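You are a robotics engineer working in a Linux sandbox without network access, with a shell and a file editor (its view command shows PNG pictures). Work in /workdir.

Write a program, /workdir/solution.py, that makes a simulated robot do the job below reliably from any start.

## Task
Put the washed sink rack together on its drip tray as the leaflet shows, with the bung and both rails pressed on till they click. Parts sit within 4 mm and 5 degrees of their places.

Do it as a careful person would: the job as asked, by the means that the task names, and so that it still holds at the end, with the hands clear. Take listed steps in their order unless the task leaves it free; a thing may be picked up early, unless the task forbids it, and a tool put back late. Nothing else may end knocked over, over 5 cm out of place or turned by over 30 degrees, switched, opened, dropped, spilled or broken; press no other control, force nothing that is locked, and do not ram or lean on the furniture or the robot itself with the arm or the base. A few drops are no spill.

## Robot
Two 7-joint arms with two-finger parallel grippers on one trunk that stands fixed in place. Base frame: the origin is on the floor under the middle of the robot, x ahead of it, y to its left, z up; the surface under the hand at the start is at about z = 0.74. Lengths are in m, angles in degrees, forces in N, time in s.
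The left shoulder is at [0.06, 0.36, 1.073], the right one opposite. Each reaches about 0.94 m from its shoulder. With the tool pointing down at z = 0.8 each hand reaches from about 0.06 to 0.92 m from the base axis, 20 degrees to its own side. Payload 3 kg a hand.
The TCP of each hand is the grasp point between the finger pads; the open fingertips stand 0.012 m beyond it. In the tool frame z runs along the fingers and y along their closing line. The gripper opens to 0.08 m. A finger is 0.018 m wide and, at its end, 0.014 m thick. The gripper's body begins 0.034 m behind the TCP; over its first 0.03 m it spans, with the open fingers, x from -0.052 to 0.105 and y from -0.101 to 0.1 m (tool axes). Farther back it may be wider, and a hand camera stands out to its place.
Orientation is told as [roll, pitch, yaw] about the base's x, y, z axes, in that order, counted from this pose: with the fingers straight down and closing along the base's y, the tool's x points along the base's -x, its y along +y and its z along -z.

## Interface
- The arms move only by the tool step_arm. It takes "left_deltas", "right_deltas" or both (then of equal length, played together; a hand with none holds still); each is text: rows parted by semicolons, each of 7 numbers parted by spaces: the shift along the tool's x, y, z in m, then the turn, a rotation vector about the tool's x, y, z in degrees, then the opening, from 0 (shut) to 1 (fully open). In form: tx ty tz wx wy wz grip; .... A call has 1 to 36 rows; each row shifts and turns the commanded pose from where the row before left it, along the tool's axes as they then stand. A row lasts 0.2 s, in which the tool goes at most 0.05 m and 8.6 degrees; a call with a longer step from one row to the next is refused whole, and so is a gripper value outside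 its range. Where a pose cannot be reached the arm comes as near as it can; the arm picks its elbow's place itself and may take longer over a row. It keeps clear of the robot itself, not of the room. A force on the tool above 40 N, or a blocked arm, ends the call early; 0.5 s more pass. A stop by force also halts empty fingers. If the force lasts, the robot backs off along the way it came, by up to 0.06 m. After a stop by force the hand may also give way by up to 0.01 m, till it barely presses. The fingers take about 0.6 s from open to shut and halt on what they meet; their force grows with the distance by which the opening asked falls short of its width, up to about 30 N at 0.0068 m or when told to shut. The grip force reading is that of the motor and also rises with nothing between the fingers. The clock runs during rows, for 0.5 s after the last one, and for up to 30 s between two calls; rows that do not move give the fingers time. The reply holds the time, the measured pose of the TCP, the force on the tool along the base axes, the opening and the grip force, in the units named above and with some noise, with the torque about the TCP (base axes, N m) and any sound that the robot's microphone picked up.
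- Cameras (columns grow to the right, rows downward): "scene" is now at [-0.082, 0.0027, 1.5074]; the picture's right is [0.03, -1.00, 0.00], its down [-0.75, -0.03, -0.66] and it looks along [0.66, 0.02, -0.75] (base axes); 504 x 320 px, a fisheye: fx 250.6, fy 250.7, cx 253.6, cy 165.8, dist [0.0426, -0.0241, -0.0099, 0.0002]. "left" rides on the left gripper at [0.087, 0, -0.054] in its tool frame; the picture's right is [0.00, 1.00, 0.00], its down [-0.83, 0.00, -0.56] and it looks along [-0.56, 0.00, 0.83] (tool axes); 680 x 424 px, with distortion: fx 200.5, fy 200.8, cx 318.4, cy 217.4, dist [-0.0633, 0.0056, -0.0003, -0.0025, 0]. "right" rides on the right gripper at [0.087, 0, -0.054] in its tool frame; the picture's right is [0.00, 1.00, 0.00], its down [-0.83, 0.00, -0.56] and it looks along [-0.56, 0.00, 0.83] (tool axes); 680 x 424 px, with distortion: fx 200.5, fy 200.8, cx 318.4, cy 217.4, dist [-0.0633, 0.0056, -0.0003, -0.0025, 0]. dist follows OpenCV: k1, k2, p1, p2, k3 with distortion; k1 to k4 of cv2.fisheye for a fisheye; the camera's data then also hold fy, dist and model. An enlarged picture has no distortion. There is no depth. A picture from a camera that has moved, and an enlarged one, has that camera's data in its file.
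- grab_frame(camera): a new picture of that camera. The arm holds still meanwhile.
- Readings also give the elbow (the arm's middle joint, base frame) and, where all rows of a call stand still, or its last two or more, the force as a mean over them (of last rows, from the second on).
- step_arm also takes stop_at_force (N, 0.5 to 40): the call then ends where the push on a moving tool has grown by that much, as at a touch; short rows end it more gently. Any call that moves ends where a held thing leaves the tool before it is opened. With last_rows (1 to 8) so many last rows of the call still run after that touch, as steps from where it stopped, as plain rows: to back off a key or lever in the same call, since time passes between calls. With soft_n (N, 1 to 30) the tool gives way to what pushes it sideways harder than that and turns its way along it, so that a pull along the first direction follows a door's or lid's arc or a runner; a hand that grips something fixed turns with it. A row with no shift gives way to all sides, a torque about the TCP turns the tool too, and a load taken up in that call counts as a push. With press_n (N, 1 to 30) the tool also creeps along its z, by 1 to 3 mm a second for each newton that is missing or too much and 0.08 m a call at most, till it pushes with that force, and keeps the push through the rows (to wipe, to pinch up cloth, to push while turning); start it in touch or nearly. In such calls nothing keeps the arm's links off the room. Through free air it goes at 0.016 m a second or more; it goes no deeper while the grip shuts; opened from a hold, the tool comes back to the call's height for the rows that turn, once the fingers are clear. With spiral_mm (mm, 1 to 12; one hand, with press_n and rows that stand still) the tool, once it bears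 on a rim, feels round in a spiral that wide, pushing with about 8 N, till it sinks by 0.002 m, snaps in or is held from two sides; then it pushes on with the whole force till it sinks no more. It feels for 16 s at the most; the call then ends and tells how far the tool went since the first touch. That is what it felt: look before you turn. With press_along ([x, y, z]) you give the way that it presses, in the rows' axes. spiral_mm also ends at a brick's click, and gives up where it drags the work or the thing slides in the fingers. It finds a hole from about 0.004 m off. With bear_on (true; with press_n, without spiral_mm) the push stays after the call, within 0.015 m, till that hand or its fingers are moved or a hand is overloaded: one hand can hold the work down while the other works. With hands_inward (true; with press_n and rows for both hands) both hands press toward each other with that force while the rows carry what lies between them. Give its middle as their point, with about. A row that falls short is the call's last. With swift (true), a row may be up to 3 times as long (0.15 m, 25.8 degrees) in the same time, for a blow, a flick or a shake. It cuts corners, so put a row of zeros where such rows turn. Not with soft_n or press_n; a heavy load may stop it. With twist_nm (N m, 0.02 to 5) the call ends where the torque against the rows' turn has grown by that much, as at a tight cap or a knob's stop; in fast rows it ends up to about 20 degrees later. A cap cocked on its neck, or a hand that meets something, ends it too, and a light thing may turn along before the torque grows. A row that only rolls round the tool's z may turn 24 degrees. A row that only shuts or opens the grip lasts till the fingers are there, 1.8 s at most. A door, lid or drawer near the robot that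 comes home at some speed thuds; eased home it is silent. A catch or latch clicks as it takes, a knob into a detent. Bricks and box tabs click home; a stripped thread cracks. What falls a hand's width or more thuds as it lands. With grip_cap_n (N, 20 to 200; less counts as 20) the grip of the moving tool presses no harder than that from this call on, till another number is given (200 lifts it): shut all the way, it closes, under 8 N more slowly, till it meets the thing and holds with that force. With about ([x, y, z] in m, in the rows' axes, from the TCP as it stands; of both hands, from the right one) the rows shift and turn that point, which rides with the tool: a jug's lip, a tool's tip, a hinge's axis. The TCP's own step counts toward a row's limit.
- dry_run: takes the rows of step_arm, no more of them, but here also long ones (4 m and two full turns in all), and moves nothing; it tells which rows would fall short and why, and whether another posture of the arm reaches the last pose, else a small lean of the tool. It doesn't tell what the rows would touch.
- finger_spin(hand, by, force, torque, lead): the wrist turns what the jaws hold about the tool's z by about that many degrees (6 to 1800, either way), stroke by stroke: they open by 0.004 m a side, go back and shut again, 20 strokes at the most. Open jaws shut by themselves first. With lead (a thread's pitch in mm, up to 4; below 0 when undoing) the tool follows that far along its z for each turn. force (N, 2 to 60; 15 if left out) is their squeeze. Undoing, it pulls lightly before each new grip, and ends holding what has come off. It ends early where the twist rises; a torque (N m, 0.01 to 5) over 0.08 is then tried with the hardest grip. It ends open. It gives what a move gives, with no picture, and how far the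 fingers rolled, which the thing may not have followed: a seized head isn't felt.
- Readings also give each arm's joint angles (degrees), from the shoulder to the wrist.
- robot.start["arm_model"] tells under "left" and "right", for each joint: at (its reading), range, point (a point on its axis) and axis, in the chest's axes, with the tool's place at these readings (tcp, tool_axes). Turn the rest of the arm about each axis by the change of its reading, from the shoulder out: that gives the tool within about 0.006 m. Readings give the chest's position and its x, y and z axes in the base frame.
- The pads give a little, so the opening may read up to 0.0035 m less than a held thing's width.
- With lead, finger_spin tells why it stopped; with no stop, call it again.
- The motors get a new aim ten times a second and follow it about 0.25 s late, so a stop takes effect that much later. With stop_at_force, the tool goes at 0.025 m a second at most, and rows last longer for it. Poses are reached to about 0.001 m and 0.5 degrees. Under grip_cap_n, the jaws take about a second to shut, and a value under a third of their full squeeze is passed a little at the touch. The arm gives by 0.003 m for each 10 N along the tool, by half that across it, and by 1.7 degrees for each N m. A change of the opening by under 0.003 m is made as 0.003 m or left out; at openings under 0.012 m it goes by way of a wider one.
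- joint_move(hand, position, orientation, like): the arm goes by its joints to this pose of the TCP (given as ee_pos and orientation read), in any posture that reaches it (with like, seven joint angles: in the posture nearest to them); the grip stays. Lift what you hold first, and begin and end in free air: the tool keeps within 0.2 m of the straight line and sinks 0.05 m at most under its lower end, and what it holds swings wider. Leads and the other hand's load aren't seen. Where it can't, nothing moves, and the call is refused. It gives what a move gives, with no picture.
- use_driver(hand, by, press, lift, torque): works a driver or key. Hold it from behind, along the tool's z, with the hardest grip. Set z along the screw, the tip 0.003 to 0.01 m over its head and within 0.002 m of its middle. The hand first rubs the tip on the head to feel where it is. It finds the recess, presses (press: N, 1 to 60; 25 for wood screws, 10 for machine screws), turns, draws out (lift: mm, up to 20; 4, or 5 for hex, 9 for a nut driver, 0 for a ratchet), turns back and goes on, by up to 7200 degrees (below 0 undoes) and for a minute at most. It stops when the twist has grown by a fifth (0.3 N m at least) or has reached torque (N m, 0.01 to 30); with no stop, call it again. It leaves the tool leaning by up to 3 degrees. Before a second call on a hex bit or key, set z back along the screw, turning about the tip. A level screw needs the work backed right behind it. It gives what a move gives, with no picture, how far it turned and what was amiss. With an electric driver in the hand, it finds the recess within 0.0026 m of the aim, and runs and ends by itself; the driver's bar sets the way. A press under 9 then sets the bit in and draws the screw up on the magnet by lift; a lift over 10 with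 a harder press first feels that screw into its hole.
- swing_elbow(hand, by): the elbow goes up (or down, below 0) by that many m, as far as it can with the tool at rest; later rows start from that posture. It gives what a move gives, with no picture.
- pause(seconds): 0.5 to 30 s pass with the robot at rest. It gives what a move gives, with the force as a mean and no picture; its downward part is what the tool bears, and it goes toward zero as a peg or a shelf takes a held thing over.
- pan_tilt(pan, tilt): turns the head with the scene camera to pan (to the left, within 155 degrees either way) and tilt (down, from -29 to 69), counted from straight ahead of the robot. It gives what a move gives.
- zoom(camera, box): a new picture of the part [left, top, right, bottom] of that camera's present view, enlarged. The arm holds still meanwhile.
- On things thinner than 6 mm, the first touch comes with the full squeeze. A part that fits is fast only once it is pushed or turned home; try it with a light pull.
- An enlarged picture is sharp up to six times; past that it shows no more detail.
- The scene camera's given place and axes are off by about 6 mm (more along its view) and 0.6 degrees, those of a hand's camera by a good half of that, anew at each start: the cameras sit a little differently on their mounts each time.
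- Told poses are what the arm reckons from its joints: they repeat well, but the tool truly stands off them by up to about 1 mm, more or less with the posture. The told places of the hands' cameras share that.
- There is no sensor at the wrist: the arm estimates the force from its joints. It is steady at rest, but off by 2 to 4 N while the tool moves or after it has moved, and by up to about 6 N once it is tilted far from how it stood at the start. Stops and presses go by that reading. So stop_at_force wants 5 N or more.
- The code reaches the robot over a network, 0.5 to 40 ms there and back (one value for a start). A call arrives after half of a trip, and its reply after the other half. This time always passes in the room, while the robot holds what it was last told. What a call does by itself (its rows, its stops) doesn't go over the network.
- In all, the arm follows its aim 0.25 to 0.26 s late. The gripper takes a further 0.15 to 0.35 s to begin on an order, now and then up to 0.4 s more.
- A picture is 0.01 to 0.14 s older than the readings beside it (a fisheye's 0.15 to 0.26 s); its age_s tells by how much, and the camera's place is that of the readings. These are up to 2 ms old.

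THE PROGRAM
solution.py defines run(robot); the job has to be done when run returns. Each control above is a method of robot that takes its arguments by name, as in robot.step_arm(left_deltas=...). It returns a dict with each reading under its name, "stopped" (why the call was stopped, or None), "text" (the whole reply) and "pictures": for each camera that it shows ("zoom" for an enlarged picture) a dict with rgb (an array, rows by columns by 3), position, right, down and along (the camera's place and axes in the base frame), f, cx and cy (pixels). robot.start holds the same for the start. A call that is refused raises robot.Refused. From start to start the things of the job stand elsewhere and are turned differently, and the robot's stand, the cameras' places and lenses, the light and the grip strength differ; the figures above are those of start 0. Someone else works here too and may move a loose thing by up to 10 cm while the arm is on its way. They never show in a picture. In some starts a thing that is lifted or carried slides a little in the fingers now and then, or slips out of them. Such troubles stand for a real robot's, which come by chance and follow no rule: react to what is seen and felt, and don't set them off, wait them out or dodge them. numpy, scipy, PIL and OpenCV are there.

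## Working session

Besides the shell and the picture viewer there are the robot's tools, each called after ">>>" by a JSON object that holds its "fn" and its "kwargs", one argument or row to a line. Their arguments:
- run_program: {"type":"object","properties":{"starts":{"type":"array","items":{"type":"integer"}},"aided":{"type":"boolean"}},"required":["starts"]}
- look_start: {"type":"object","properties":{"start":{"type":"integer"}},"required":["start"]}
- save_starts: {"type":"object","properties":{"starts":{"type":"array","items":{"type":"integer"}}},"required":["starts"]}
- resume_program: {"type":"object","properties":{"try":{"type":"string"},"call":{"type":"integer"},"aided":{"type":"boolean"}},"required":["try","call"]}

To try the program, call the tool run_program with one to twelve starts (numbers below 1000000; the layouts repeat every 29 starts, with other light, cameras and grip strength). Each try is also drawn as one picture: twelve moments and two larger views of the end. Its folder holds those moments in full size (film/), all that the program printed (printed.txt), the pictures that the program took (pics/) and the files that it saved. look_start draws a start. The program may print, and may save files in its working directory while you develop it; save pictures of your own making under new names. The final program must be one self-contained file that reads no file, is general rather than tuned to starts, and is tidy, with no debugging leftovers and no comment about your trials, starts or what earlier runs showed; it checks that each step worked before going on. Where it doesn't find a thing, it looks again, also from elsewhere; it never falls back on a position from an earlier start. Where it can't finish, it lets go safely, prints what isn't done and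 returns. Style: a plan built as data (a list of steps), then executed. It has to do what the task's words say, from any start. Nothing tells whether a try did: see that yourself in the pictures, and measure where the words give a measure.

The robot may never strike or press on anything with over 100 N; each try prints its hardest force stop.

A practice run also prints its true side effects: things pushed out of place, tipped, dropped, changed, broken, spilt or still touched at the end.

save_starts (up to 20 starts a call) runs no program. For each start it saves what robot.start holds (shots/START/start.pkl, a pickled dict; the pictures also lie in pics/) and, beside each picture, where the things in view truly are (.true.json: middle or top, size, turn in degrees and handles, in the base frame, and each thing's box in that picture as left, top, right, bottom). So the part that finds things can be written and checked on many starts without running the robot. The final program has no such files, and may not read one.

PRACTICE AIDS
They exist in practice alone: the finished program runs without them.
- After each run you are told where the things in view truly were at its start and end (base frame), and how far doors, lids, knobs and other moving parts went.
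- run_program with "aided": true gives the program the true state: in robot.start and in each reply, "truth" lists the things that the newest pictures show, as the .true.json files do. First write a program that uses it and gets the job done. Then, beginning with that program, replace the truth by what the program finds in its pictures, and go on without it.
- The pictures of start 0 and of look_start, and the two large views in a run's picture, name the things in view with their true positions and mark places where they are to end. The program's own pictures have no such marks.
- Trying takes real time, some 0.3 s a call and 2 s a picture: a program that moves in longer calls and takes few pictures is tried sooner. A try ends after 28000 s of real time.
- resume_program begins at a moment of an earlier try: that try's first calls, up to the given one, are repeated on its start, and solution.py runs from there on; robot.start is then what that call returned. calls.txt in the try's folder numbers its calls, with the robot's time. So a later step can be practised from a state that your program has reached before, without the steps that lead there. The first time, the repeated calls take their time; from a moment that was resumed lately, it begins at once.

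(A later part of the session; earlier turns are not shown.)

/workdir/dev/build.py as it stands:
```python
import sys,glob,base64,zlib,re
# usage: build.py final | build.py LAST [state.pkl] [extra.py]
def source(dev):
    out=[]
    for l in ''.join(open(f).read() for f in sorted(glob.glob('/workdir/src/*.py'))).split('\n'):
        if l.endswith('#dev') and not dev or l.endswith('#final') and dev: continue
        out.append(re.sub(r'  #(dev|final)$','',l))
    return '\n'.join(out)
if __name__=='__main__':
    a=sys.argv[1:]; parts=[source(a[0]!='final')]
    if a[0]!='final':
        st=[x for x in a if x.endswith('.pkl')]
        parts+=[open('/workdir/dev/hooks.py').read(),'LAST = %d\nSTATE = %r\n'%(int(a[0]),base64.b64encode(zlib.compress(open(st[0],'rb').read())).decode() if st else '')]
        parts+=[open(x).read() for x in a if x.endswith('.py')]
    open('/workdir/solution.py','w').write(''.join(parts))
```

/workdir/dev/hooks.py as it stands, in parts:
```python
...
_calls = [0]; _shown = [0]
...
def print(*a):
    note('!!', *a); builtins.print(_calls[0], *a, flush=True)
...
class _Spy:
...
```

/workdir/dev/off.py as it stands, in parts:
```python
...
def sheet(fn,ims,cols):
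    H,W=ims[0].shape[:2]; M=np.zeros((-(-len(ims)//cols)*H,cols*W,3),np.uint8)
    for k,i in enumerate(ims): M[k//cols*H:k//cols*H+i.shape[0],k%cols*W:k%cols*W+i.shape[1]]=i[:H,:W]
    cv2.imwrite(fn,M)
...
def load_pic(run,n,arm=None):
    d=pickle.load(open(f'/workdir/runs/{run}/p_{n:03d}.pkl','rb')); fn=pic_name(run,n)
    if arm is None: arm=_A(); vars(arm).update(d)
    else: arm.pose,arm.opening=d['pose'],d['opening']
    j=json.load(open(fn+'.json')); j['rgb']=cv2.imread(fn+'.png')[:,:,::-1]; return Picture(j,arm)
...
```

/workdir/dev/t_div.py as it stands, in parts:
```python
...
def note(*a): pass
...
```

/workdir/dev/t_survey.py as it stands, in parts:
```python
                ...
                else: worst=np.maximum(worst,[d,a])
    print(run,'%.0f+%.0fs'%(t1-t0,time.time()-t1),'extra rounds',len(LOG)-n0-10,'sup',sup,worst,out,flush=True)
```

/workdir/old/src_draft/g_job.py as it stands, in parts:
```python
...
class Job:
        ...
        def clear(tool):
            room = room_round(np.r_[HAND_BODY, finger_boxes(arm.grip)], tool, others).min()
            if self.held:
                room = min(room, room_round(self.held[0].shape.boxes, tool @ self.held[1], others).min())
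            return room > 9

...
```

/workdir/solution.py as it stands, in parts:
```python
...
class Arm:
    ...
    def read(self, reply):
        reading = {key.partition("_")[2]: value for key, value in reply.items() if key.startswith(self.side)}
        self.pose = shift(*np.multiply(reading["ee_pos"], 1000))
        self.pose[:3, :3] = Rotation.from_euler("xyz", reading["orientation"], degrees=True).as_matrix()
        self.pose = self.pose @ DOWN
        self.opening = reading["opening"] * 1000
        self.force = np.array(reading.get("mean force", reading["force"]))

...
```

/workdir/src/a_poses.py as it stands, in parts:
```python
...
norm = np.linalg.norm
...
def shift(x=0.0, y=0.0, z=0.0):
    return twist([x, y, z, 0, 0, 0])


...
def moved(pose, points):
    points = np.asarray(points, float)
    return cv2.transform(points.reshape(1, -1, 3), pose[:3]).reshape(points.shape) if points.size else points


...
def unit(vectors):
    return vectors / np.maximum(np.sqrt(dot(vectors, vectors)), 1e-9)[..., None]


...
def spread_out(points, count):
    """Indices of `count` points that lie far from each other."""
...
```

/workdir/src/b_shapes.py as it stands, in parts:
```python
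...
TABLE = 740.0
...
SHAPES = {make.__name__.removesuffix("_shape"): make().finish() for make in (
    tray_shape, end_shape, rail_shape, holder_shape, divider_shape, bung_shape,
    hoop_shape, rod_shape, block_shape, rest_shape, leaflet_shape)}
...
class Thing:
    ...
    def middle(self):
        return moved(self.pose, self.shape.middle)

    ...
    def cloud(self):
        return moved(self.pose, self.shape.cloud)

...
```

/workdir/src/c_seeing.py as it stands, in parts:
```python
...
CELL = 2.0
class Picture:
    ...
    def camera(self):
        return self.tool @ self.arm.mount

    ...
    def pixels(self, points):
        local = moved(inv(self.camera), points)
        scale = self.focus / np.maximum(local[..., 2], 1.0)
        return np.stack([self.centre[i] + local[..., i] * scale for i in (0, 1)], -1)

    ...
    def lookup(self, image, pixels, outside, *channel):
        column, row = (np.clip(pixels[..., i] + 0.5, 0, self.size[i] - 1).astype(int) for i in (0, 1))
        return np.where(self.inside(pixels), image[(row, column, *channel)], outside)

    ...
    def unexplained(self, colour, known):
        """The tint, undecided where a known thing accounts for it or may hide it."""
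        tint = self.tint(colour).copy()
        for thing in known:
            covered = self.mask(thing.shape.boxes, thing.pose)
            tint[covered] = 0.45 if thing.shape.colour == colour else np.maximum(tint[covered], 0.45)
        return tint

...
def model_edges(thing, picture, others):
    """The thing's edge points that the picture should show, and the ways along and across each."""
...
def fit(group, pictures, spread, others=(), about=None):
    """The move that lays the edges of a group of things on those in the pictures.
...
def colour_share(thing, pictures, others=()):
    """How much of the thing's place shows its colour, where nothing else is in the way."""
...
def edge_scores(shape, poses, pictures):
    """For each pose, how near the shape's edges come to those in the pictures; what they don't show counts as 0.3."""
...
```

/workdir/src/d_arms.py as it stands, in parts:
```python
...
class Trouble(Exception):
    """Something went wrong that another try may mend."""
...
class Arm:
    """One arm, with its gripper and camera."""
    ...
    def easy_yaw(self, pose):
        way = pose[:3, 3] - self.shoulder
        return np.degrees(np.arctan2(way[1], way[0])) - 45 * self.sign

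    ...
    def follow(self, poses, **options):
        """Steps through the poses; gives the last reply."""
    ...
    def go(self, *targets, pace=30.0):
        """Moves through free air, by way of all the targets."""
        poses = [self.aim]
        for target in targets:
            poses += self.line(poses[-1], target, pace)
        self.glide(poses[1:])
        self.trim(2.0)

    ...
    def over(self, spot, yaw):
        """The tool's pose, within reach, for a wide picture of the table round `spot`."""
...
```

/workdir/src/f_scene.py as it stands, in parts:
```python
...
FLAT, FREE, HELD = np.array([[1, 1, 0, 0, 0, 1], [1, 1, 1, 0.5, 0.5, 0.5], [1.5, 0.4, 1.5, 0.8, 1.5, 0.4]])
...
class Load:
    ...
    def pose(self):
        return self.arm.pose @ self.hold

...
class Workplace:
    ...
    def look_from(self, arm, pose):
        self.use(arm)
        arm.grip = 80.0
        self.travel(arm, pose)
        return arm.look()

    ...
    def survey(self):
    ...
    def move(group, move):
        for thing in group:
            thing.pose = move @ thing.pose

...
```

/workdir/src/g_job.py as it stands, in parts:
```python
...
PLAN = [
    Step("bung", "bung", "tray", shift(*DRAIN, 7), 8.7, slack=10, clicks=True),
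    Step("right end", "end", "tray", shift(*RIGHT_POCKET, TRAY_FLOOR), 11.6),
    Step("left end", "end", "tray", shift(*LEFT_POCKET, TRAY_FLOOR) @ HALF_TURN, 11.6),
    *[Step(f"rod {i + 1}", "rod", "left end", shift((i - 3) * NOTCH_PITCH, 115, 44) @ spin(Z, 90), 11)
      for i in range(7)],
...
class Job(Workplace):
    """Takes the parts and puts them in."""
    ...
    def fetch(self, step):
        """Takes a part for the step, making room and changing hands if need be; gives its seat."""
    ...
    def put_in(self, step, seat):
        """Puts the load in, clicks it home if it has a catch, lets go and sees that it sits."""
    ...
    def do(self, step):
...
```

```bash
cd /workdir; python3 dev/sumry.py runs/027_start4* | cut -c1-220 | head -80; cat dev/sumry.py
```

```text
runs/027_start41
   right end | 44 make room holder 5.86 2.85 0.02 
   right end | 55 STOPPED stopped in row 13 (right hand): the held thing left the tool; the commanded pose is now the measured one 
   right end | 55 !! right end: the right arm was stopped: stopped in row 13 (right hand): the held thing left the tool; the commanded pose is no 
   right end | 57 LOST holder [ 649.1 -429.9  740. ] 
   divider | 418 !! real 825 placed 16 
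runs/027_start42
   left hoop | 310 in hand [-1.2 -0.   8.2  1.8 -1.2  0.3] 0.54 84
   left hoop | 317 in hand [ 0.   0.2  0.1  0.  -0.   0.1] 0.58 62
   left hoop | 317 SPIRAL <- 316 down [0.7 0.3 5.8] [-0.5 -1.2  3.7]
   divider | 393 !! real 756 placed 16 
runs/027_start43
   left end | 64 make room holder 8.34 2.17 0.02 
   rod 6 | 240 in hand [ 3.   0.5 -0.  -0.2  0.1  0.1] 0.87 93
   rod 6 | 247 in hand [-2.8  0.   0.  -0.  -0.  -0.5] 0.77 80
   rod 6 | 247 SPIRAL <- 246 down [0.3 0.8 3.6] [-0.3  2.3  9.7]
   divider | 417 in hand [-0.2 -0.2 -0.9 -0.2  0.3 -0. ] 0.59 139
   divider | 429 !! real 841 placed 16 
runs/027_start44
   divider | 401 !! real 742 placed 16 
runs/027_start45
   rod 6 | 210 before take [ 1.9 -0.2  0.1  0.   0.   0. ] 0.53 158
   holder | 364 LOST holder [ 607.9 -246.6  740. ] 
   divider | 414 !! real 778 placed 16 
runs/027_start46
   left hoop | 309 in hand [ 1.8 -0.1  7.5  0.1  1.5 -0.2] 0.71 105
   left hoop | 313 !! left hoop: the right arm does not get where it should 
   divider | 433 !! real 825 placed 16 
import sys,re,numpy as np
for r in sys.argv[1:]:
    print(r); cur=''; L=open(r+'/notes.txt').read().split('\n'); prev=''
    for l in L:
        if ' == ' in l: cur=l.split('==')[1].strip()
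        m=re.search(r'in hand \[(.*)\] (.*)',l)
        if m:
            v=[float(x) for x in m[1].split()]
            if max(map(abs,v))>1.6 or float(m[2].split()[0])<0.6: print('  ',cur,'|',l.strip())
        m=re.search(r'after \[(.*)\] (.*)',l)
        if m:
            v=[float(x) for x in m[1].split()]
            if max(map(abs,v))>2 or float(m[2].split()[0])<0.55: print('  ',cur,'|',l.strip())
        m=re.search(r'before take \[(.*)\] (.*)',l)
        if m:
            v=[float(x) for x in m[1].split()]
            if max(map(abs,v))>2.5 or float(m[2].split()[0])<0.55: print('  ',cur,'|',l.strip())
        if re.search('LOST|!!|SPIRAL|RETRY|SAGGED|FINGERTIPS|make room|STOPPED',l) and 'it sank' not in l: print('  ',cur,'|',l.strip()[:130], ('<- '+prev.strip()[:40]) if 'SPIRAL' in l else '')
        if ' down ' in l: prev=l
```

```bash
cd /workdir; cat > dev/x_dropdata.py <<'EOF'

# ---- drops on purpose, for pictures of how parts land
import random, json
_armed = []
_glide = Arm.glide
def _drop_glide(arm, poses):
    job = _job[0]
    if _armed and job.load and norm((poses[-1] - arm.aim)[:2, 3]) > 40:
        k = max(2, int(_armed.pop() * len(poses)))
        arm.follow(poses[:k]); arm.grip = job.load.grip.width + 6
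        arm.follow((poses[k:k + 1] or poses[-1:]) * 4)
        raise Trouble('let fall')
    _glide(arm, poses)
Arm.glide = _drop_glide
_job = []; _last = {}
class _Spy2(_Spy):
    def __getattr__(s, n):
        f = _Spy.__getattr__(s, n)
        def g(**k):
            r = f(**k); _last['truth'] = r.get('truth'); return r
        return g
def run(robot):
    key = int(abs(robot.start['left_ee_pos'][0]) * 1e4); rnd = random.Random(key)
    robot = _Spy2(robot); job = Job(robot); _job.append(job); job.survey()
    import os
    n = len([f for f in os.listdir('/tmp') if f.startswith('dropkind_')]) if False else None
    drops = DROPSETS[min(DROPSETS, key=lambda k: abs(k - key))]
    for i, step in enumerate(PLAN):
        if step.base not in job.placed: continue
        note('==', step.name)
        try:
            if step.name not in drops:
                job.do(step); continue
            _armed.append(rnd.uniform(0.2, 0.9))
            try: job.put_in(step, job.fetch(step))
            except Trouble as t: note('trouble', t)
            arm, load = job.active, job.load; job.load = None; _armed.clear()
            arm.go(arm.aim @ shift(z=-30), pace=8)
            lost = load.part; lost.pose = shift(z=load.origin[2, 3] - load.pose[2, 3]) @ load.pose
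            job.things.remove(lost); arm = job.arms['left' if lost.middle[1] > 60 else 'right']; ns = []; tr = []
            for turn in (45, -40, 95, 5):
                job.look_from(arm, arm.over(lost.middle, arm.easy_yaw(lost.pose) + turn * arm.sign)); ns.append(_calls[0]); tr.append(_last['truth'])
            pickle.dump(dict(lost=(lost.kind, lost.pose), known=[(t.kind, t.pose) for t in job.things], pics=ns, truth=tr), open('drop_%02d.pkl' % i, 'wb'))
        except Exception:
            print(traceback.format_exc()[-300:]); break
EOF
python3 - <<'EOF'
import pickle,os
for s in sorted(map(int,os.listdir('/workdir/shots'))):
    st=pickle.load(open(f'/workdir/shots/{s}/start.pkl','rb')); print(s,st['left_ee_pos'],end='; ')
EOF
```

```text
0 [0.5408, 0.2942, 1.0675]; 1 [0.5307, 0.3103, 1.0345]; 2 [0.4334, 0.7519, 0.9785]; 3 [0.6163, 0.2314, 1.0508]; 4 [0.4687, 0.2663, 1.0739]; 5 [0.6326, 0.2812, 1.0393]; 6 [0.4384, 0.747, 1.0056]; 7 [0.4881, 0.2893, 1.0552]; 8 [0.5702, 0.3405, 1.0432]; 9 [0.5296, 0.2293, 1.0614]; 10 [0.5879, 0.235, 1.0073]; 11 [0.6268, 0.2445, 1.061]; 12 [0.4537, 0.2598, 1.0544]; 13 [0.5989, 0.3289, 1.0333]; 14 [0.5122, 0.2311, 1.069]; 15 [0.5271, 0.2636, 1.0587]; 16 [0.6042, 0.3056, 1.0429]; 17 [0.4698, 0.2631, 0.977]; 18 [0.632, 0.2693, 1.0162]; 19 [0.5536, 0.2834, 1.0395]; 
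```

```bash
cd /workdir; python3 - <<'EOF'
s=open('dev/x_dropdata.py').read()
s=s.replace("""    import os
    n = len([f for f in os.listdir('/tmp') if f.startswith('dropkind_')]) if False else None
""","")
s+='''
_A = {'bung', 'rod 1', 'rod 3', 'rod 5', 'rod 7', 'left rail', 'right rail', 'holder'}
DROPSETS = {5408: _A, 5307: {'bung', 'rod 2', 'rod 4', 'rod 6', 'left rail', 'right rail', 'holder'}, 4687: {'left hoop', 'right hoop', 'divider'},
            4881: {'bung', 'left hoop', 'right hoop', 'divider'}, 5702: {'bung', 'right end', 'left end', 'holder'}, 5879: {'left end', 'right rail', 'divider', 'bung'}}
'''
open('dev/x_dropdata.py','w').write(s)
EOF
python3 dev/build.py 16 dev/x_dropdata.py; python3 -c "import ast;ast.parse(open('solution.py').read())"
```

```text
(no output)
```

>>> {"fn": "run_program", "kwargs": {
  "starts": [0,1,4,7,8,10],
  "aided": true
}}

```text
start 0: the program ran to its end; ended at 818 s after 373 calls; force stops 0; side effects: sr rod2 is still touched; picture: runs/028_start0/film.png
truly, at the start (base frame, m): rack end middle [0.783, -0.142, 0.77], turned -88.0 degrees; rack end middle [0.785, -0.186, 0.77], turned 90.0 degrees; rack rod middle [0.691, 0.464, 0.759], turned 166.0 degrees; rack rod middle [0.722, 0.456, 0.759], turned 166.0 degrees; rack rod middle [0.753, 0.448, 0.759], turned 166.0 degrees; rack rod middle [0.784, 0.44, 0.759], turned 166.0 degrees; rack rod middle [0.815, 0.432, 0.759], turned 166.0 degrees; rack rod middle [0.846, 0.424, 0.759], turned 166.0 degrees; rack rod middle [0.877, 0.416, 0.759], turned 166.0 degrees; plate hoop middle [0.936, -0.243, 0.778], turned -83.0 degrees; plate hoop middle [0.941, -0.283, 0.778], turned -83.0 degrees; chopstick holder middle [0.743, -0.258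, 0.785], turned -93.0 degrees; cross divider middle [0.717, -0.366, 0.792], turned -99.0 degrees; drain bung middle [0.589, -0.198, 0.752], turned -76.0 degrees; clamp rail middle [0.546, 0.204, 0.747], turned -3.0 degrees; clamp rail middle [0.608, 0.033, 0.747], turned 9.0 degrees
truly, at the end (base frame, m): rack end middle [0.84, 0.252, 0.774], turned 87.0 degrees; rack end middle [0.829, 0.022, 0.774], turned -92.0 degrees; rack rod middle [0.891, 0.155, 0.776], turned 3.0 degrees; rack rod middle [0.879, 0.135, 0.794], turned 8.0 degrees; rack rod middle [0.755, 0.403, 0.764], turned -14.0 degrees; rack rod middle [0.784, 0.44, 0.759], turned 166.0 degrees; rack rod middle [0.815, 0.432, 0.759], turned 166.0 degrees; rack rod middle [0.846, 0.424, 0.759], turned 166.0 degrees; rack rod middle [0.877, 0.416, 0.759], turned 166.0 degrees; plate hoop middle [0.936, -0.243, 0.778], turned -83.0 degrees; plate hoop middle [0.941, -0.283, 0.778], turned -83.0 degrees; chopstick holder middle [0.743, -0.258, 0.785], turned -93.0 degrees; cross divider middle [0.717, -0.366, 0.792], turned -99.0 degrees; drain bung middle [0.809, -0.046, 0.756], turned -165.0 degrees; clamp rail middle [0.546, 0.204, 0.747], turned -3.0 degrees; clamp rail middle [0.608, 0.033, 0.747], turned 9.0 degrees
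198 rod 2: the rod 2 does not go in
272 rod 2: the rod 2 does not go in
341 rod 4: the hand met something on its way to the rod
349 rod 4: the hand met something on its way to the rod
357 rod 4: the hand met something on its way to the rod
365 rod 4: the hand met something on its way to the rod
373 rod 4: the hand met something on its way to the rod
373 Traceback (most recent call last):
  File "solution.py", line 1776, in run
    job.do(step); continue
    ~~~~~~^^^^^^
  File "solution.py", line 1658, in do
    raise Trouble(f"the {step.name} failed {TRIES} times")
<run_path>.Trouble: the rod 4 failed 5 times

start 1: the program ran to its end; ended at 686 s after 328 calls; force stops 0; side effects: none; picture: runs/028_start1/film.png
truly, at the start (base frame, m): rack end middle [0.819, -0.124, 0.77], turned -83.0 degrees; rack end middle [0.777, -0.189, 0.77], turned 94.0 degrees; rack rod middle [0.715, 0.458, 0.759], turned -176.0 degrees; rack rod middle [0.746, 0.46, 0.759], turned -176.0 degrees; rack rod middle [0.778, 0.463, 0.759], turned -176.0 degrees; rack rod middle [0.81, 0.465, 0.759], turned -176.0 degrees; rack rod middle [0.842, 0.467, 0.759], turned -176.0 degrees; rack rod middle [0.874, 0.47, 0.759], turned -176.0 degrees; rack rod middle [0.906, 0.472, 0.759], turned -176.0 degrees; plate hoop middle [0.841, -0.303, 0.778], turned -87.0 degrees; plate hoop middle [0.843, -0.343, 0.778], turned -87.0 degrees; chopstick holder middle [0.593, -0.251, 0.785], turned -113.0 degrees; cross divider middle [0.585, -0.34, 0.792], turned -66.0 degrees; drain bung middle [0.711, -0.242, 0.752], turned -98.0 degrees; clamp rail middle [0.613, 0.265, 0.747], turned 0.0 degrees; clamp rail middle [0.557, 0.019, 0.747], turned -10.0 degrees
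truly, at the end (base frame, m): rack end middle [0.777, 0.021, 0.774], turned -90.0 degrees; rack end middle [0.776, 0.252, 0.774], turned 90.0 degrees; rack rod middle [0.855, 0.136, 0.788], turned 0.0 degrees; rack rod middle [0.749, 0.444, 0.759], turned 5.0 degrees; rack rod middle [0.803, 0.136, 0.788], turned -180.0 degrees; rack rod middle [0.799, 0.373, 0.773], turned -33.0 degrees; rack rod middle [0.751, 0.137, 0.788], turned -180.0 degrees; rack rod middle [0.792, 0.193, 0.781], turned 54.0 degrees; rack rod middle [0.699, 0.137, 0.788], turned 0.0 degrees; plate hoop middle [0.841, -0.303, 0.778], turned -87.0 degrees; plate hoop middle [0.843, -0.343, 0.778], turned -87.0 degrees; chopstick holder middle [0.719, -0.183, 0.785], turned -102.0 degrees; cross divider middle [0.585, -0.34, 0.792], turned -66.0 degrees; drain bung middle [0.769, -0.24, 0.752], turned -89.0 degrees; clamp rail middle [0.619, 0.178, 0.752], turned -7.0 degrees; clamp rail middle [0.558, 0.02, 0.747], turned -9.0 degrees

start 4: the program ran to its end; ended at 1107 s after 634 calls; force stops 0; side effects: sr cup is still touched; picture: runs/028_start4/film.png
truly, at the start (base frame, m): rack end middle [0.841, -0.12, 0.77], turned -97.0 degrees; rack end middle [0.796, -0.179, 0.77], turned 90.0 degrees; rack rod middle [0.705, 0.442, 0.759], turned -170.0 degrees; rack rod middle [0.737, 0.447, 0.759], turned -170.0 degrees; rack rod middle [0.769, 0.452, 0.759], turned -170.0 degrees; rack rod middle [0.8, 0.458, 0.759], turned -170.0 degrees; rack rod middle [0.832, 0.463, 0.759], turned -170.0 degrees; rack rod middle [0.863, 0.469, 0.759], turned -170.0 degrees; rack rod middle [0.895, 0.474, 0.759], turned -170.0 degrees; plate hoop middle [0.834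, -0.296, 0.778], turned -92.0 degrees; plate hoop middle [0.833, -0.336, 0.778], turned -92.0 degrees; chopstick holder middle [0.594, -0.269, 0.785], turned -116.0 degrees; cross divider middle [0.652, -0.363, 0.792], turned -83.0 degrees; drain bung middle [0.755, -0.232, 0.752], turned -56.0 degrees; clamp rail middle [0.561, 0.219, 0.747], turned 3.0 degrees; clamp rail middle [0.575, -0.015, 0.747], turned 12.0 degrees
truly, at the end (base frame, m): rack end middle [0.779, 0.022, 0.774], turned -89.0 degrees; rack end middle [0.773, 0.252, 0.774], turned 91.0 degrees; rack rod middle [0.853, 0.138, 0.788], turned 2.0 degrees; rack rod middle [0.828, 0.138, 0.788], turned 2.0 degrees; rack rod middle [0.802, 0.137, 0.788], turned 2.0 degrees; rack rod middle [0.776, 0.136, 0.788], turned 2.0 degrees; rack rod middle [0.75, 0.136, 0.788], turned 2.0 degrees; rack rod middle [0.724, 0.135, 0.788], turned 2.0 degrees; rack rod middle [0.698, 0.134, 0.788], turned 2.0 degrees; plate hoop middle [0.819, -0.024, 0.76], turned -63.0 degrees; plate hoop middle [0.788, -0.05, 0.755], turned -28.0 degrees; chopstick holder middle [0.824, -0.035, 0.816], turned -88.0 degrees; cross divider middle [0.652, -0.363, 0.792], turned -83.0 degrees; drain bung middle [0.72, -0.036, 0.76], turned -55.0 degrees; clamp rail middle [0.773, 0.252, 0.801], turned 91.0 degrees; clamp rail middle [0.779, 0.022, 0.801], turned -89.0 degrees
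389 holder: the holder does not go in
450 holder: the holder does not go in
511 holder: the holder does not go in
572 holder: the holder does not go in
634 holder: the holder does not go in
634 Traceback (most recent call last):
  File "solution.py", line 1776, in run
    job.do(step); continue
    ~~~~~~^^^^^^
  File "solution.py", line 1658, in do
    raise Trouble(f"the {step.name} failed {TRIES} times")
<run_path>.Trouble: the holder failed 5 times

start 7: the program ran to its end; ended at 1040 s after 546 calls; force stops 0; side effects: sr cup is still touched; picture: runs/028_start7/film.png
truly, at the start (base frame, m): rack end middle [0.751, -0.122, 0.77], turned -95.0 degrees; rack end middle [0.793, -0.185, 0.77], turned 96.0 degrees; rack rod middle [0.693, 0.48, 0.759], turned 179.0 degrees; rack rod middle [0.725, 0.479, 0.759], turned 179.0 degrees; rack rod middle [0.757, 0.479, 0.759], turned 179.0 degrees; rack rod middle [0.789, 0.478, 0.759], turned 179.0 degrees; rack rod middle [0.821, 0.477, 0.759], turned 179.0 degrees; rack rod middle [0.853, 0.477, 0.759], turned 179.0 degrees; rack rod middle [0.885, 0.476, 0.759], turned 179.0 degrees; plate hoop middle [0.86, -0.298, 0.778], turned -103.0 degrees; plate hoop middle [0.851, -0.337, 0.778], turned -103.0 degrees; chopstick holder middle [0.729, -0.259, 0.785], turned -87.0 degrees; cross divider middle [0.608, -0.303, 0.792], turned -108.0 degrees; drain bung middle [0.647, -0.229, 0.752], turned -69.0 degrees; clamp rail middle [0.587, 0.231, 0.747], turned 16.0 degrees; clamp rail middle [0.581, -0.019, 0.747], turned -15.0 degrees
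truly, at the end (base frame, m): rack end middle [0.777, 0.02, 0.774], turned -90.0 degrees; rack end middle [0.775, 0.25, 0.774], turned 90.0 degrees; rack rod middle [0.853, 0.135, 0.788], turned 1.0 degrees; rack rod middle [0.828, 0.135, 0.788], turned 1.0 degrees; rack rod middle [0.802, 0.135, 0.788], turned 1.0 degrees; rack rod middle [0.776, 0.135, 0.788], turned 1.0 degrees; rack rod middle [0.75, 0.134, 0.788], turned 0.0 degrees; rack rod middle [0.724, 0.134, 0.788], turned 0.0 degrees; rack rod middle [0.697, 0.134, 0.788], turned 0.0 degrees; plate hoop middle [0.879, -0.049, 0.761], turned 165.0 degrees; plate hoop middle [0.784, -0.031, 0.754], turned -134.0 degrees; chopstick holder middle [0.823, -0.036, 0.807], turned -89.0 degrees; cross divider middle [0.608, -0.303, 0.792], turned -108.0 degrees; drain bung middle [0.669, -0.228, 0.753], turned -91.0 degrees; clamp rail middle [0.777, 0.02, 0.801], turned 90.0 degrees; clamp rail middle [0.775, 0.25, 0.801], turned 90.0 degrees
380 holder: the holder does not go in
438 holder: the holder does not go in
500 holder: the holder does not go in
524 holder: the right arm does not get where it should
546 holder: the right arm does not get where it should
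546 Traceback (most recent call last):
  File "solution.py", line 1776, in run
    job.do(step); continue
    ~~~~~~^^^^^^
  File "solution.py", line 1658, in do
    raise Trouble(f"the {step.name} failed {TRIES} times")
<run_path>.Trouble: the holder failed 5 times

start 8: the program ran to its end; ended at 272 s after 116 calls; force stops 0; side effects: none; picture: runs/028_start8/film.png
truly, at the start (base frame, m): rack end middle [0.796, -0.135, 0.77], turned -92.0 degrees; rack end middle [0.793, -0.199, 0.77], turned 90.0 degrees; rack rod middle [0.734, 0.446, 0.759], turned -178.0 degrees; rack rod middle [0.766, 0.447, 0.759], turned -178.0 degrees; rack rod middle [0.798, 0.448, 0.759], turned -178.0 degrees; rack rod middle [0.83, 0.449, 0.759], turned -178.0 degrees; rack rod middle [0.862, 0.45, 0.759], turned -178.0 degrees; rack rod middle [0.894, 0.45, 0.759], turned -178.0 degrees; rack rod middle [0.926, 0.451, 0.759], turned -178.0 degrees; plate hoop middle [0.833, -0.271, 0.778], turned -112.0 degrees; plate hoop middle [0.818, -0.308, 0.778], turned -112.0 degrees; chopstick holder middle [0.608, -0.246, 0.785], turned -106.0 degrees; cross divider middle [0.61, -0.331, 0.792], turned -74.0 degrees; drain bung middle [0.696, -0.243, 0.752], turned -102.0 degrees; clamp rail middle [0.592, 0.201, 0.747], turned 1.0 degrees; clamp rail middle [0.606, -0.041, 0.747], turned -6.0 degrees
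truly, at the end (base frame, m): rack end middle [0.775, -0.002, 0.768], turned -90.0 degrees; rack end middle [0.784, -0.094, 0.77], turned 88.0 degrees; rack rod middle [0.734, 0.446, 0.759], turned -178.0 degrees; rack rod middle [0.766, 0.447, 0.759], turned -178.0 degrees; rack rod middle [0.798, 0.448, 0.759], turned -178.0 degrees; rack rod middle [0.83, 0.449, 0.759], turned -178.0 degrees; rack rod middle [0.862, 0.45, 0.759], turned -178.0 degrees; rack rod middle [0.894, 0.45, 0.759], turned -178.0 degrees; rack rod middle [0.926, 0.451, 0.759], turned -178.0 degrees; plate hoop middle [0.833, -0.271, 0.778], turned -112.0 degrees; plate hoop middle [0.818, -0.308, 0.778], turned -112.0 degrees; chopstick holder middle [0.824, -0.061, 0.803], turned -92.0 degrees; cross divider middle [0.61, -0.331, 0.792], turned -74.0 degrees; drain bung middle [0.696, -0.243, 0.752], turned -102.0 degrees; clamp rail middle [0.592, 0.201, 0.747], turned 1.0 degrees; clamp rail middle [0.606, -0.041, 0.747], turned -6.0 degrees

start 10: the program ran to its end; ended at 340 s after 149 calls; force stops 0; side effects: none; picture: runs/028_start10/film.png
truly, at the start (base frame, m): rack end middle [0.823, -0.115, 0.77], turned -83.0 degrees; rack end middle [0.796, -0.186, 0.77], turned 96.0 degrees; rack rod middle [0.646, 0.486, 0.759], turned 162.0 degrees; rack rod middle [0.676, 0.477, 0.759], turned 162.0 degrees; rack rod middle [0.707, 0.467, 0.759], turned 162.0 degrees; rack rod middle [0.737, 0.457, 0.759], turned 162.0 degrees; rack rod middle [0.768, 0.448, 0.759], turned 162.0 degrees; rack rod middle [0.798, 0.438, 0.759], turned 162.0 degrees; rack rod middle [0.829, 0.428, 0.759], turned 162.0 degrees; plate hoop middle [0.919, -0.274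, 0.778], turned -80.0 degrees; plate hoop middle [0.926, -0.313, 0.778], turned -80.0 degrees; chopstick holder middle [0.622, -0.239, 0.785], turned -73.0 degrees; cross divider middle [0.731, -0.344, 0.792], turned -111.0 degrees; drain bung middle [0.603, -0.152, 0.752], turned -111.0 degrees; clamp rail middle [0.563, 0.145, 0.747], turned -2.0 degrees; clamp rail middle [0.615, -0.016, 0.747], turned 5.0 degrees
truly, at the end (base frame, m): rack end middle [0.775, 0.019, 0.774], turned -90.0 degrees; rack end middle [0.889, -0.137, 0.752], turned 73.0 degrees; rack rod middle [0.646, 0.486, 0.759], turned 162.0 degrees; rack rod middle [0.676, 0.477, 0.759], turned 162.0 degrees; rack rod middle [0.707, 0.467, 0.759], turned 162.0 degrees; rack rod middle [0.737, 0.457, 0.759], turned 162.0 degrees; rack rod middle [0.768, 0.448, 0.759], turned 162.0 degrees; rack rod middle [0.798, 0.438, 0.759], turned 162.0 degrees; rack rod middle [0.829, 0.428, 0.759], turned 162.0 degrees; plate hoop middle [0.919, -0.274, 0.778], turned -80.0 degrees; plate hoop middle [0.926, -0.313, 0.778], turned -80.0 degrees; chopstick holder middle [0.82, -0.038, 0.789], turned -91.0 degrees; cross divider middle [0.755, -0.063, 0.776], turned 22.0 degrees; drain bung middle [0.713, -0.101, 0.753], turned -167.0 degrees; clamp rail middle [0.69, 0.054, 0.762], turned 120.0 degrees; clamp rail middle [0.615, -0.016, 0.747], turned 5.0 degrees
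```

```bash
cd /workdir; cat > dev/drops.py <<'EOF'
exec(open('/workdir/dev/off.py').read())
def load_drop(fn):
    d=pickle.load(open(fn,'rb')); run=fn.split('/')[-2]
    return Thing(*d['lost']),[Thing(*t) for t in d['known']],[load_pic(run,n) for n in d['pics']],d['truth']
ALL=sorted(glob.glob('/workdir/runs/028_*/drop_*.pkl'))
def crop(p,c,r=150,things=(),out=300):
    px=p.pixels(np.array(c)); s=p.focus/norm(p.camera[:3,3]-c)*r; k=out/2/s
    M=np.array([[k,0,out/2-k*px[0]],[0,k,out/2-k*px[1]]])
    a=cv2.warpAffine(np.clip(p.rgb[:,:,::-1],0,255).astype(np.uint8),M,(out,out),flags=cv2.INTER_AREA)
    for t,others in things:
        P,_,_=model_edges(t,p,others)
        for u,v in p.pixels(P)*k+M[:,2]: cv2.circle(a,(int(u*8),int(v*8)),4,(0,255,0),-1,cv2.LINE_AA,3)
    return cv2.rotate(a,cv2.ROTATE_180)
EOF
cat > dev/t_dropview.py <<'EOF'
exec(open('/workdir/dev/drops.py').read())
ims=[]
for fn in ALL:
    lost,known,P,tr=load_drop(fn)
    a=crop(P[0],lost.middle*(1,1,0)+(0,0,760),170 if lost.kind in('rod','end','rail') else 120)
    cv2.putText(a,fn.split('/')[-2][9:]+' '+fn[-6:-4]+' '+lost.kind,(4,16),0,0.55,(0,255,255),2); ims.append(a)
sheet('/tmp/drops.png',ims,6); print(len(ims)); print(tr[0][:2] if isinstance(tr[0],list) else str(tr[0])[:900])
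EOF
python3 dev/t_dropview.py
```

```text
23
[{'name': 'rack end', 'centre': [0.775, -0.002, 0.768], 'size': [0.024, 0.196, 0.06], 'yaw': -90.0, 'tilt': 90, 'foot_top_z': [0.756, 0.78]}, {'name': 'rack end', 'centre': [0.784, -0.094, 0.77], 'size': [0.024, 0.196, 0.06], 'yaw': 88.0, 'tilt': 0, 'foot_top_z': [0.74, 0.8]}]
```

View /tmp/drops.png

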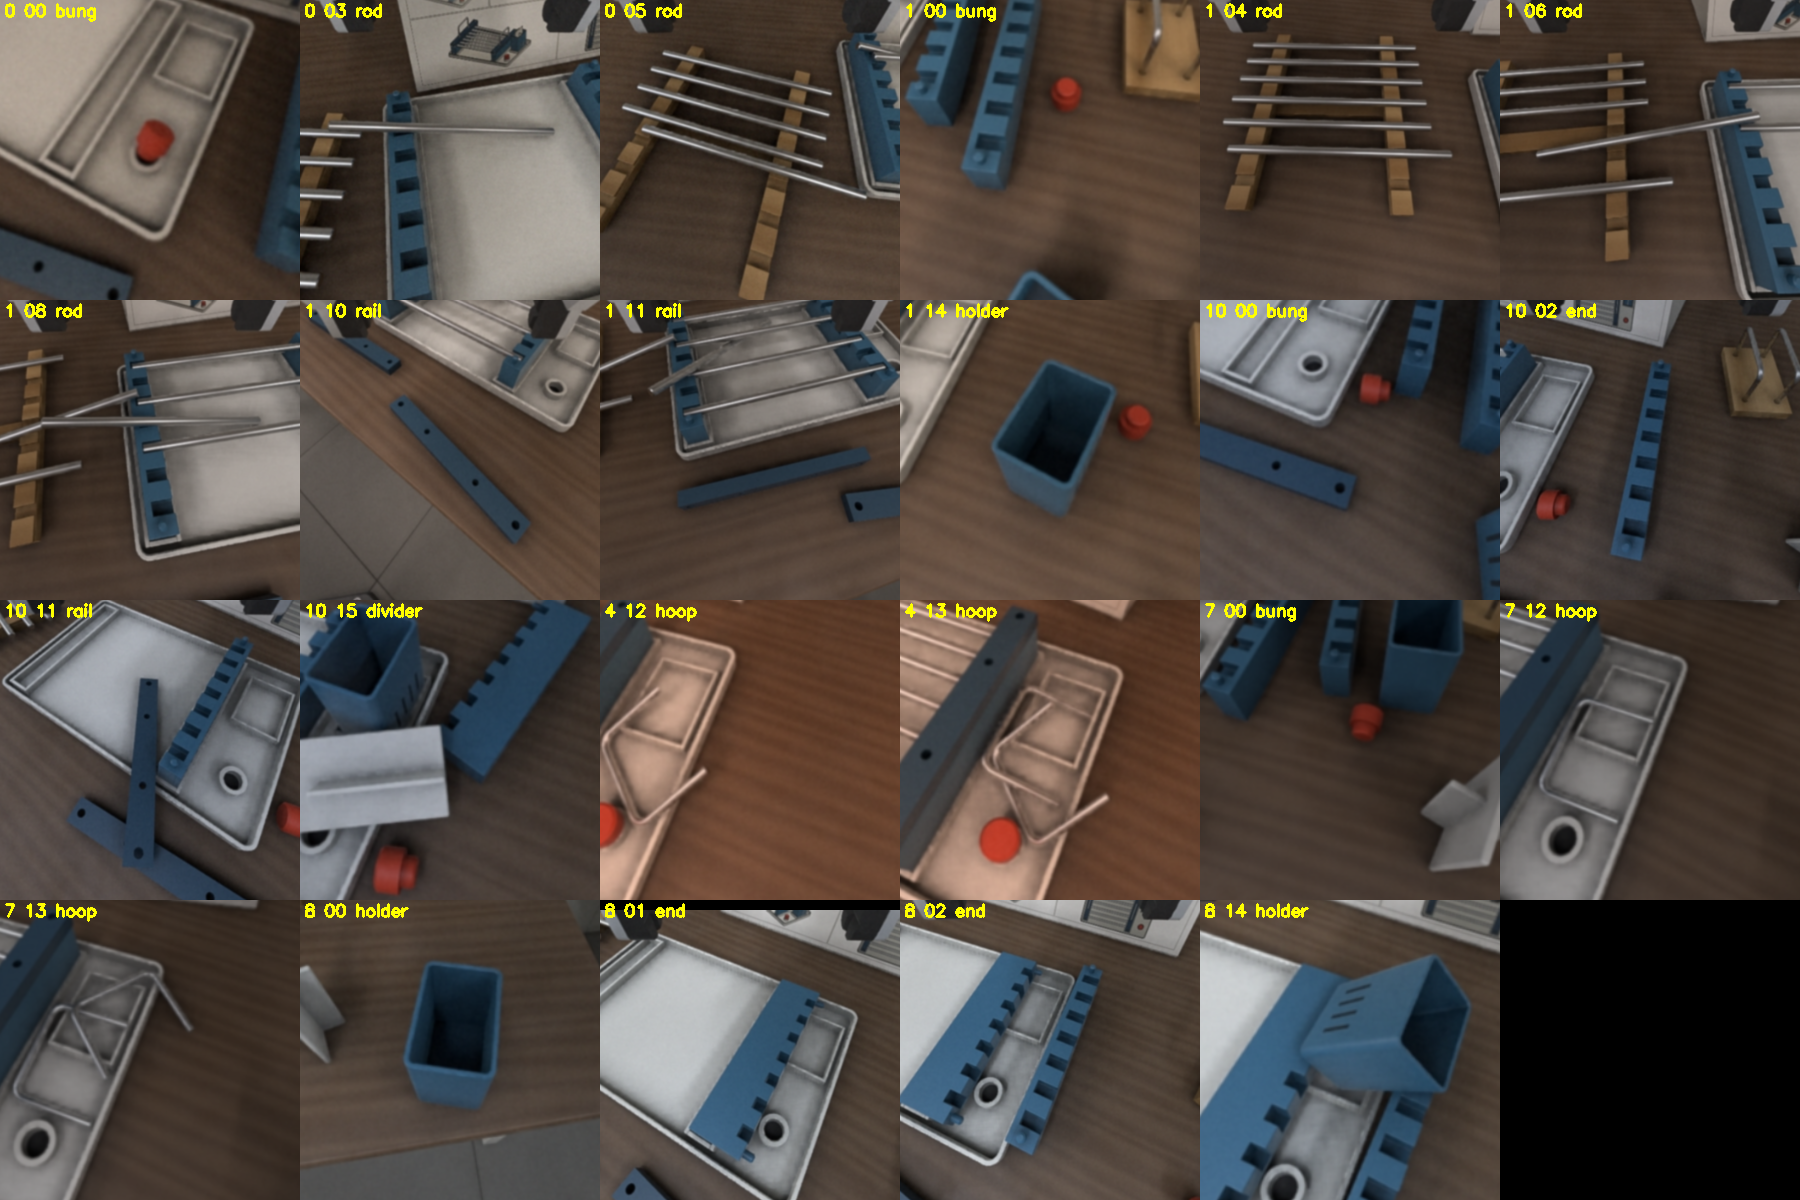

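```bash
cd /workdir; cat > dev/fall.py <<'EOF'
def ground_under(things, spot):
    """A function that gives the height of the table and the things on it, for points round `spot`."""
    corner, heights = spot[:2] - 200 * CELL, np.full((400, 400), TABLE, np.float32)
    tops = [moved(thing.pose, list(itertools.product(*zip(box[:3], box[3:]))))
            for thing in things for box in thing.shape.boxes]
    for corners in sorted(tops, key=lambda corners: corners[:, 2].max()):
        outline = np.round((corners[:, :2] - corner) / CELL).astype(np.int32)
        cv2.fillConvexPoly(heights, cv2.convexHull(outline), corners[:, 2].max())
    return lambda points: cv2.remap(heights, ((points[..., :2] - corner) / CELL).astype(np.float32), None,
                                    cv2.INTER_NEAREST, borderMode=cv2.BORDER_REPLICATE)


def settle(shape, turns, places, ground, tips):
    """Poses of the shape with its middle over `places`, after it has tipped downhill by each of these angles."""
    body = shape.cloud[spread_out(shape.cloud, 60)] - shape.cloud.mean(0)
    for tip in [*tips, 0]:
        points = body @ turns.transpose(0, 2, 1)
        heights = ground(points + places[:, None]) - points[..., 2]
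        contacts = points[np.arange(len(points)), heights.argmax(1)]
        turns = Rotation.from_rotvec(tip * unit(np.cross(contacts, Z)), degrees=True).as_matrix() @ turns
    poses = np.tile(np.eye(4), (len(turns), 1, 1))
    poses[:, :3, :3], poses[:, :3, 3] = turns, np.c_[places[:, :2], heights.max(1)] - turns @ shape.cloud.mean(0)
    return poses


def fallen_poses(kind, pictures, spot, known, count):
    shape, random, ground = SHAPES[kind], np.random.default_rng(0), ground_under(known, spot)
    tints = [picture.unexplained(shape.colour, known) for picture in pictures]
    radius = norm(shape.high - shape.low) / 2

    def scores(poses):
        probes = shape.probes @ poses[:, :3, :3].transpose(0, 2, 1) + poses[:, None, :3, 3]
        colour = np.mean([picture.lookup(tint, picture.pixels(probes), 0.45).mean(1) for picture, tint in zip(pictures, tints)], 0)
        return CW * colour + edge_scores(shape, poses, pictures)

    batches = [settle(shape, Rotation.random(2500, random).as_matrix(), spot + random.normal(0, SIG, (2500, 3)), ground, 20 * 0.75 ** np.arange(13)) for _ in range(NB)]
    for noise in (8, 5, 3, 1.5, 0):
        poses = np.concatenate(batches)
        sc = np.concatenate([scores(batch) for batch in batches])
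        best = distinct(shape, poses[np.argsort(-sc)], 50 if noise else count, noise or 8)
        if not noise: return best
        poses = np.repeat(best, 50, axis=0)
        middles = poses[:, :3, :3] @ shape.middle + poses[:, :3, 3] + random.normal(0, noise / 2, (len(poses), 3)) + random.normal(0, noise, (len(poses), 1)) * poses[:, :3, 0] * radius / 100
        poses[:, :3, :3] = Rotation.from_rotvec(random.normal(0, noise / 2 / radius, (len(poses), 3))).as_matrix() @ poses[:, :3, :3]
        poses[:, :3, 3] = middles - poses[:, :3, :3] @ shape.middle
        batches = [np.array(best), poses]


def distinct(shape, poses, count, apart):
    """The first few poses that differ from each other."""
    outline, chosen = np.sort(shape.corners @ poses[:, :3, :3].transpose(0, 2, 1), axis=1) + poses[:, None, :3, 3], []
    free = np.ones(len(poses), bool)
    while free.any() and len(chosen) < count:
        chosen.append(free.argmax())
        free &= np.abs(outline - outline[chosen[-1]]).max((1, 2)) > apart
    return poses[chosen]
CW,SIG,NB=0.5,55,10
EOF
cat > dev/t_fall.py <<'EOF'
exec(open('/workdir/dev/drops.py').read()); exec(open('/workdir/dev/fall.py').read())
K={'rack end':'end','rack rod':'rod','plate hoop':'hoop','chopstick holder':'holder','cross divider':'divider','drain bung':'bung','clamp rail':'rail'}
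def true_new(tr,known,kind):
    c={tuple(t['centre']):t for T in tr for t in (T or []) if K.get(t['name'])==kind}
    return [t for k,t in c.items() if all(norm(u.middle-np.array(k)*1000)>9 for u in known if u.kind==kind)]
ims=[]
for fn in [f for f in ALL if not sys.argv[1:] or any(a in f for a in sys.argv[1:])]:
    lost,known,P,tr=load_drop(fn); t0=time.time()
    C=fallen_poses(lost.kind,P,lost.middle,known,5); t1=time.time(); offers=[]
    for pose in C:
        th=Thing(lost.kind,pose)
        for spread in (np.array([3,3,3,2,2,2]),FREE):
            f=fit([th],P,spread,known,shift(*th.middle)); th.pose=f.move@th.pose
        offers.append((f.support+colour_share(th,P,known)/2,f.support,th))
    sc,sup,th=max(offers,key=lambda o:o[0]); T=true_new(tr,known,lost.kind)
    t=min(T,key=lambda t:norm(np.array(t['centre'])*1000-th.middle)) if T else None
    print(fn[-21:-4],lost.kind,'%.0f+%.0fs'%(t1-t0,time.time()-t1),[round(o[1],2) for o in offers],'err',t and (th.middle-np.array(t['centre'])*1000).round(1),'tilt',round(np.degrees(np.arccos(th.pose[2,2]))),t and t['tilt'],'from',t and (np.array(t['centre'])*1000-lost.middle).round(),flush=True)
    a=crop(P[0],th.middle,170 if lost.kind in('rod','end','rail') else 100,[(th,known)])
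    cv2.putText(a,fn.split('/')[-2][9:]+' '+fn[-6:-4]+' '+lost.kind,(4,16),0,0.55,(0,255,255),2); ims.append(a)
sheet('/tmp/fall.png',ims,6)
EOF
timeout 560 python3 dev/t_fall.py
```

```text
28_start0/drop_00 bung 6+1s [np.float64(0.34), np.float64(0.23), np.float64(0.42), np.float64(0.29), np.float64(0.3)] err [ 0.  -0.7 -1.3] tilt 40 39 from [ 3.  1. 14.]
28_start0/drop_03 rod 6+1s [np.float64(0.54), np.float64(0.54), np.float64(0.46), np.float64(0.54), np.float64(0.54)] err [ 4.7 -0.   3.8] tilt 103 106 from [ 13. -11.  22.]
28_start0/drop_05 rod 5+1s [np.float64(0.64), np.float64(0.63), np.float64(0.64), np.float64(0.62), np.float64(0.63)] err [ 9.6 -3.3  0.7] tilt 27 90 from [-12.   4.   5.]
28_start1/drop_00 bung 5+1s [np.float64(0.32), np.float64(0.48), np.float64(0.34), np.float64(0.75), np.float64(0.3)] err [-0.2 -0.2  0.1] tilt 177 180 from [57. -4. -0.]
28_start1/drop_04 rod 6+1s [np.float64(0.51), np.float64(0.51), np.float64(0.47), np.float64(0.49), np.float64(0.45)] err [-0.1 -0.1  0.1] tilt 136 90 from [-4. 11.  0.]
28_start1/drop_06 rod 5+1s [np.float64(0.51), np.float64(0.52), np.float64(0.51), np.float64(0.42), np.float64(0.51)] err [5.  0.3 3. ] tilt 97 76 from [ 8. 11. 16.]
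28_start1/drop_08 rod 6+1s [np.float64(0.58), np.float64(0.56), np.float64(0.58), np.float64(0.55), np.float64(0.55)] err [-0.5  0.   1. ] tilt 40 109 from [ 17. -24.  28.]
28_start1/drop_10 rail 4+0s [np.float64(0.78), np.float64(0.78), np.float64(0.78)] err [-0.4 -0.1  0. ] tilt 0 0 from [-3. -3.  0.]
28_start1/drop_11 rail 5+1s [np.float64(0.76), np.float64(0.77), np.float64(0.68), np.float64(0.69), np.float64(0.65)] err [ 0.4 -0.8  0.3] tilt 90 90 from [-35. -20.   5.]
28_start1/drop_14 holder 4+0s [np.float64(0.67), np.float64(0.67)] err [ 0.  -0.5 -0.2] tilt 1 0 from [-3. -5.  0.]
8_start10/drop_00 bung 5+1s [np.float64(0.38), np.float64(0.35), np.float64(0.36), np.float64(0.38), np.float64(0.34)] err [ 1.8  0.1 -1.3] tilt 47 90 from [62.  2.  1.]
8_start10/drop_02 end 6+2s [np.float64(0.63), np.float64(0.73), np.float64(0.64), np.float64(0.8), np.float64(0.73)] err [ 0.  -0.2  0.2] tilt 0 0 from [2. 2. 0.]
8_start10/drop_11 rail 6+1s [np.float64(0.75), np.float64(0.78), np.float64(0.73), np.float64(0.76), np.float64(0.75)] err [ 0.2 -1.1  0.3] tilt 7 173 from [-4.  5. 15.]
8_start10/drop_15 divider 5+1s [np.float64(0.66), np.float64(0.66), np.float64(0.67), np.float64(0.66), np.float64(0.56)] err [ 0.5 -0.1 -0.2] tilt 88 92 from [-44.  44. -16.]
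28_start4/drop_12 hoop 5+1s [np.float64(0.47), np.float64(0.43), np.float64(0.45), np.float64(0.36)] err [53.4  3.9 -4.6] tilt 88 116 from [-29.  70. -14.]
28_start4/drop_13 hoop 5+1s [np.float64(0.43), np.float64(0.44), np.float64(0.35), np.float64(0.49), np.float64(0.52)] err [-5.3 -8.  -0.9] tilt 102 79 from [  7.  12. -24.]
28_start7/drop_00 bung 4+1s [np.float64(0.32), np.float64(0.33), np.float64(0.32), np.float64(0.31), np.float64(0.31)] err [ 3.7  0.5 -2.3] tilt 13 90 from [27. -7.  1.]
28_start7/drop_12 hoop 4+1s [np.float64(0.39), np.float64(0.44), np.float64(0.49), np.float64(0.4), np.float64(0.47)] err [ 49.  -11.8  -4.6] tilt 83 90 from [-16.  39. -25.]
28_start7/drop_13 hoop 4+1s [np.float64(0.37), np.float64(0.47), np.float64(0.4), np.float64(0.43), np.float64(0.44)] err [ 3.1 -6.3 -0.7] tilt 83 90 from [-25.  57. -25.]
28_start8/drop_00 holder 4+1s [np.float64(0.66), np.float64(0.66), np.float64(0.66), np.float64(0.66)] err [ 0.8 -0.2 -0.3] tilt 1 0 from [-4. -3.  0.]
28_start8/drop_01 end 4+0s [np.float64(0.69), np.float64(0.69)] err [ 0.2  0.4 -0.4] tilt 90 90 from [ -0. -24.  -2.]
28_start8/drop_02 end 4+1s [np.float64(0.81), np.float64(0.63), np.float64(0.81), np.float64(0.81), np.float64(0.63)] err [ 0.4  0.7 -0.8] tilt 90 90 from [-2. 76. -2.]
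28_start8/drop_14 holder 4+1s [np.float64(0.27), np.float64(0.29), np.float64(0.3), np.float64(0.25), np.float64(0.33)] err [-62.2  51.1 -12.9] tilt 88 46 from [  2. -24.  18.]
```

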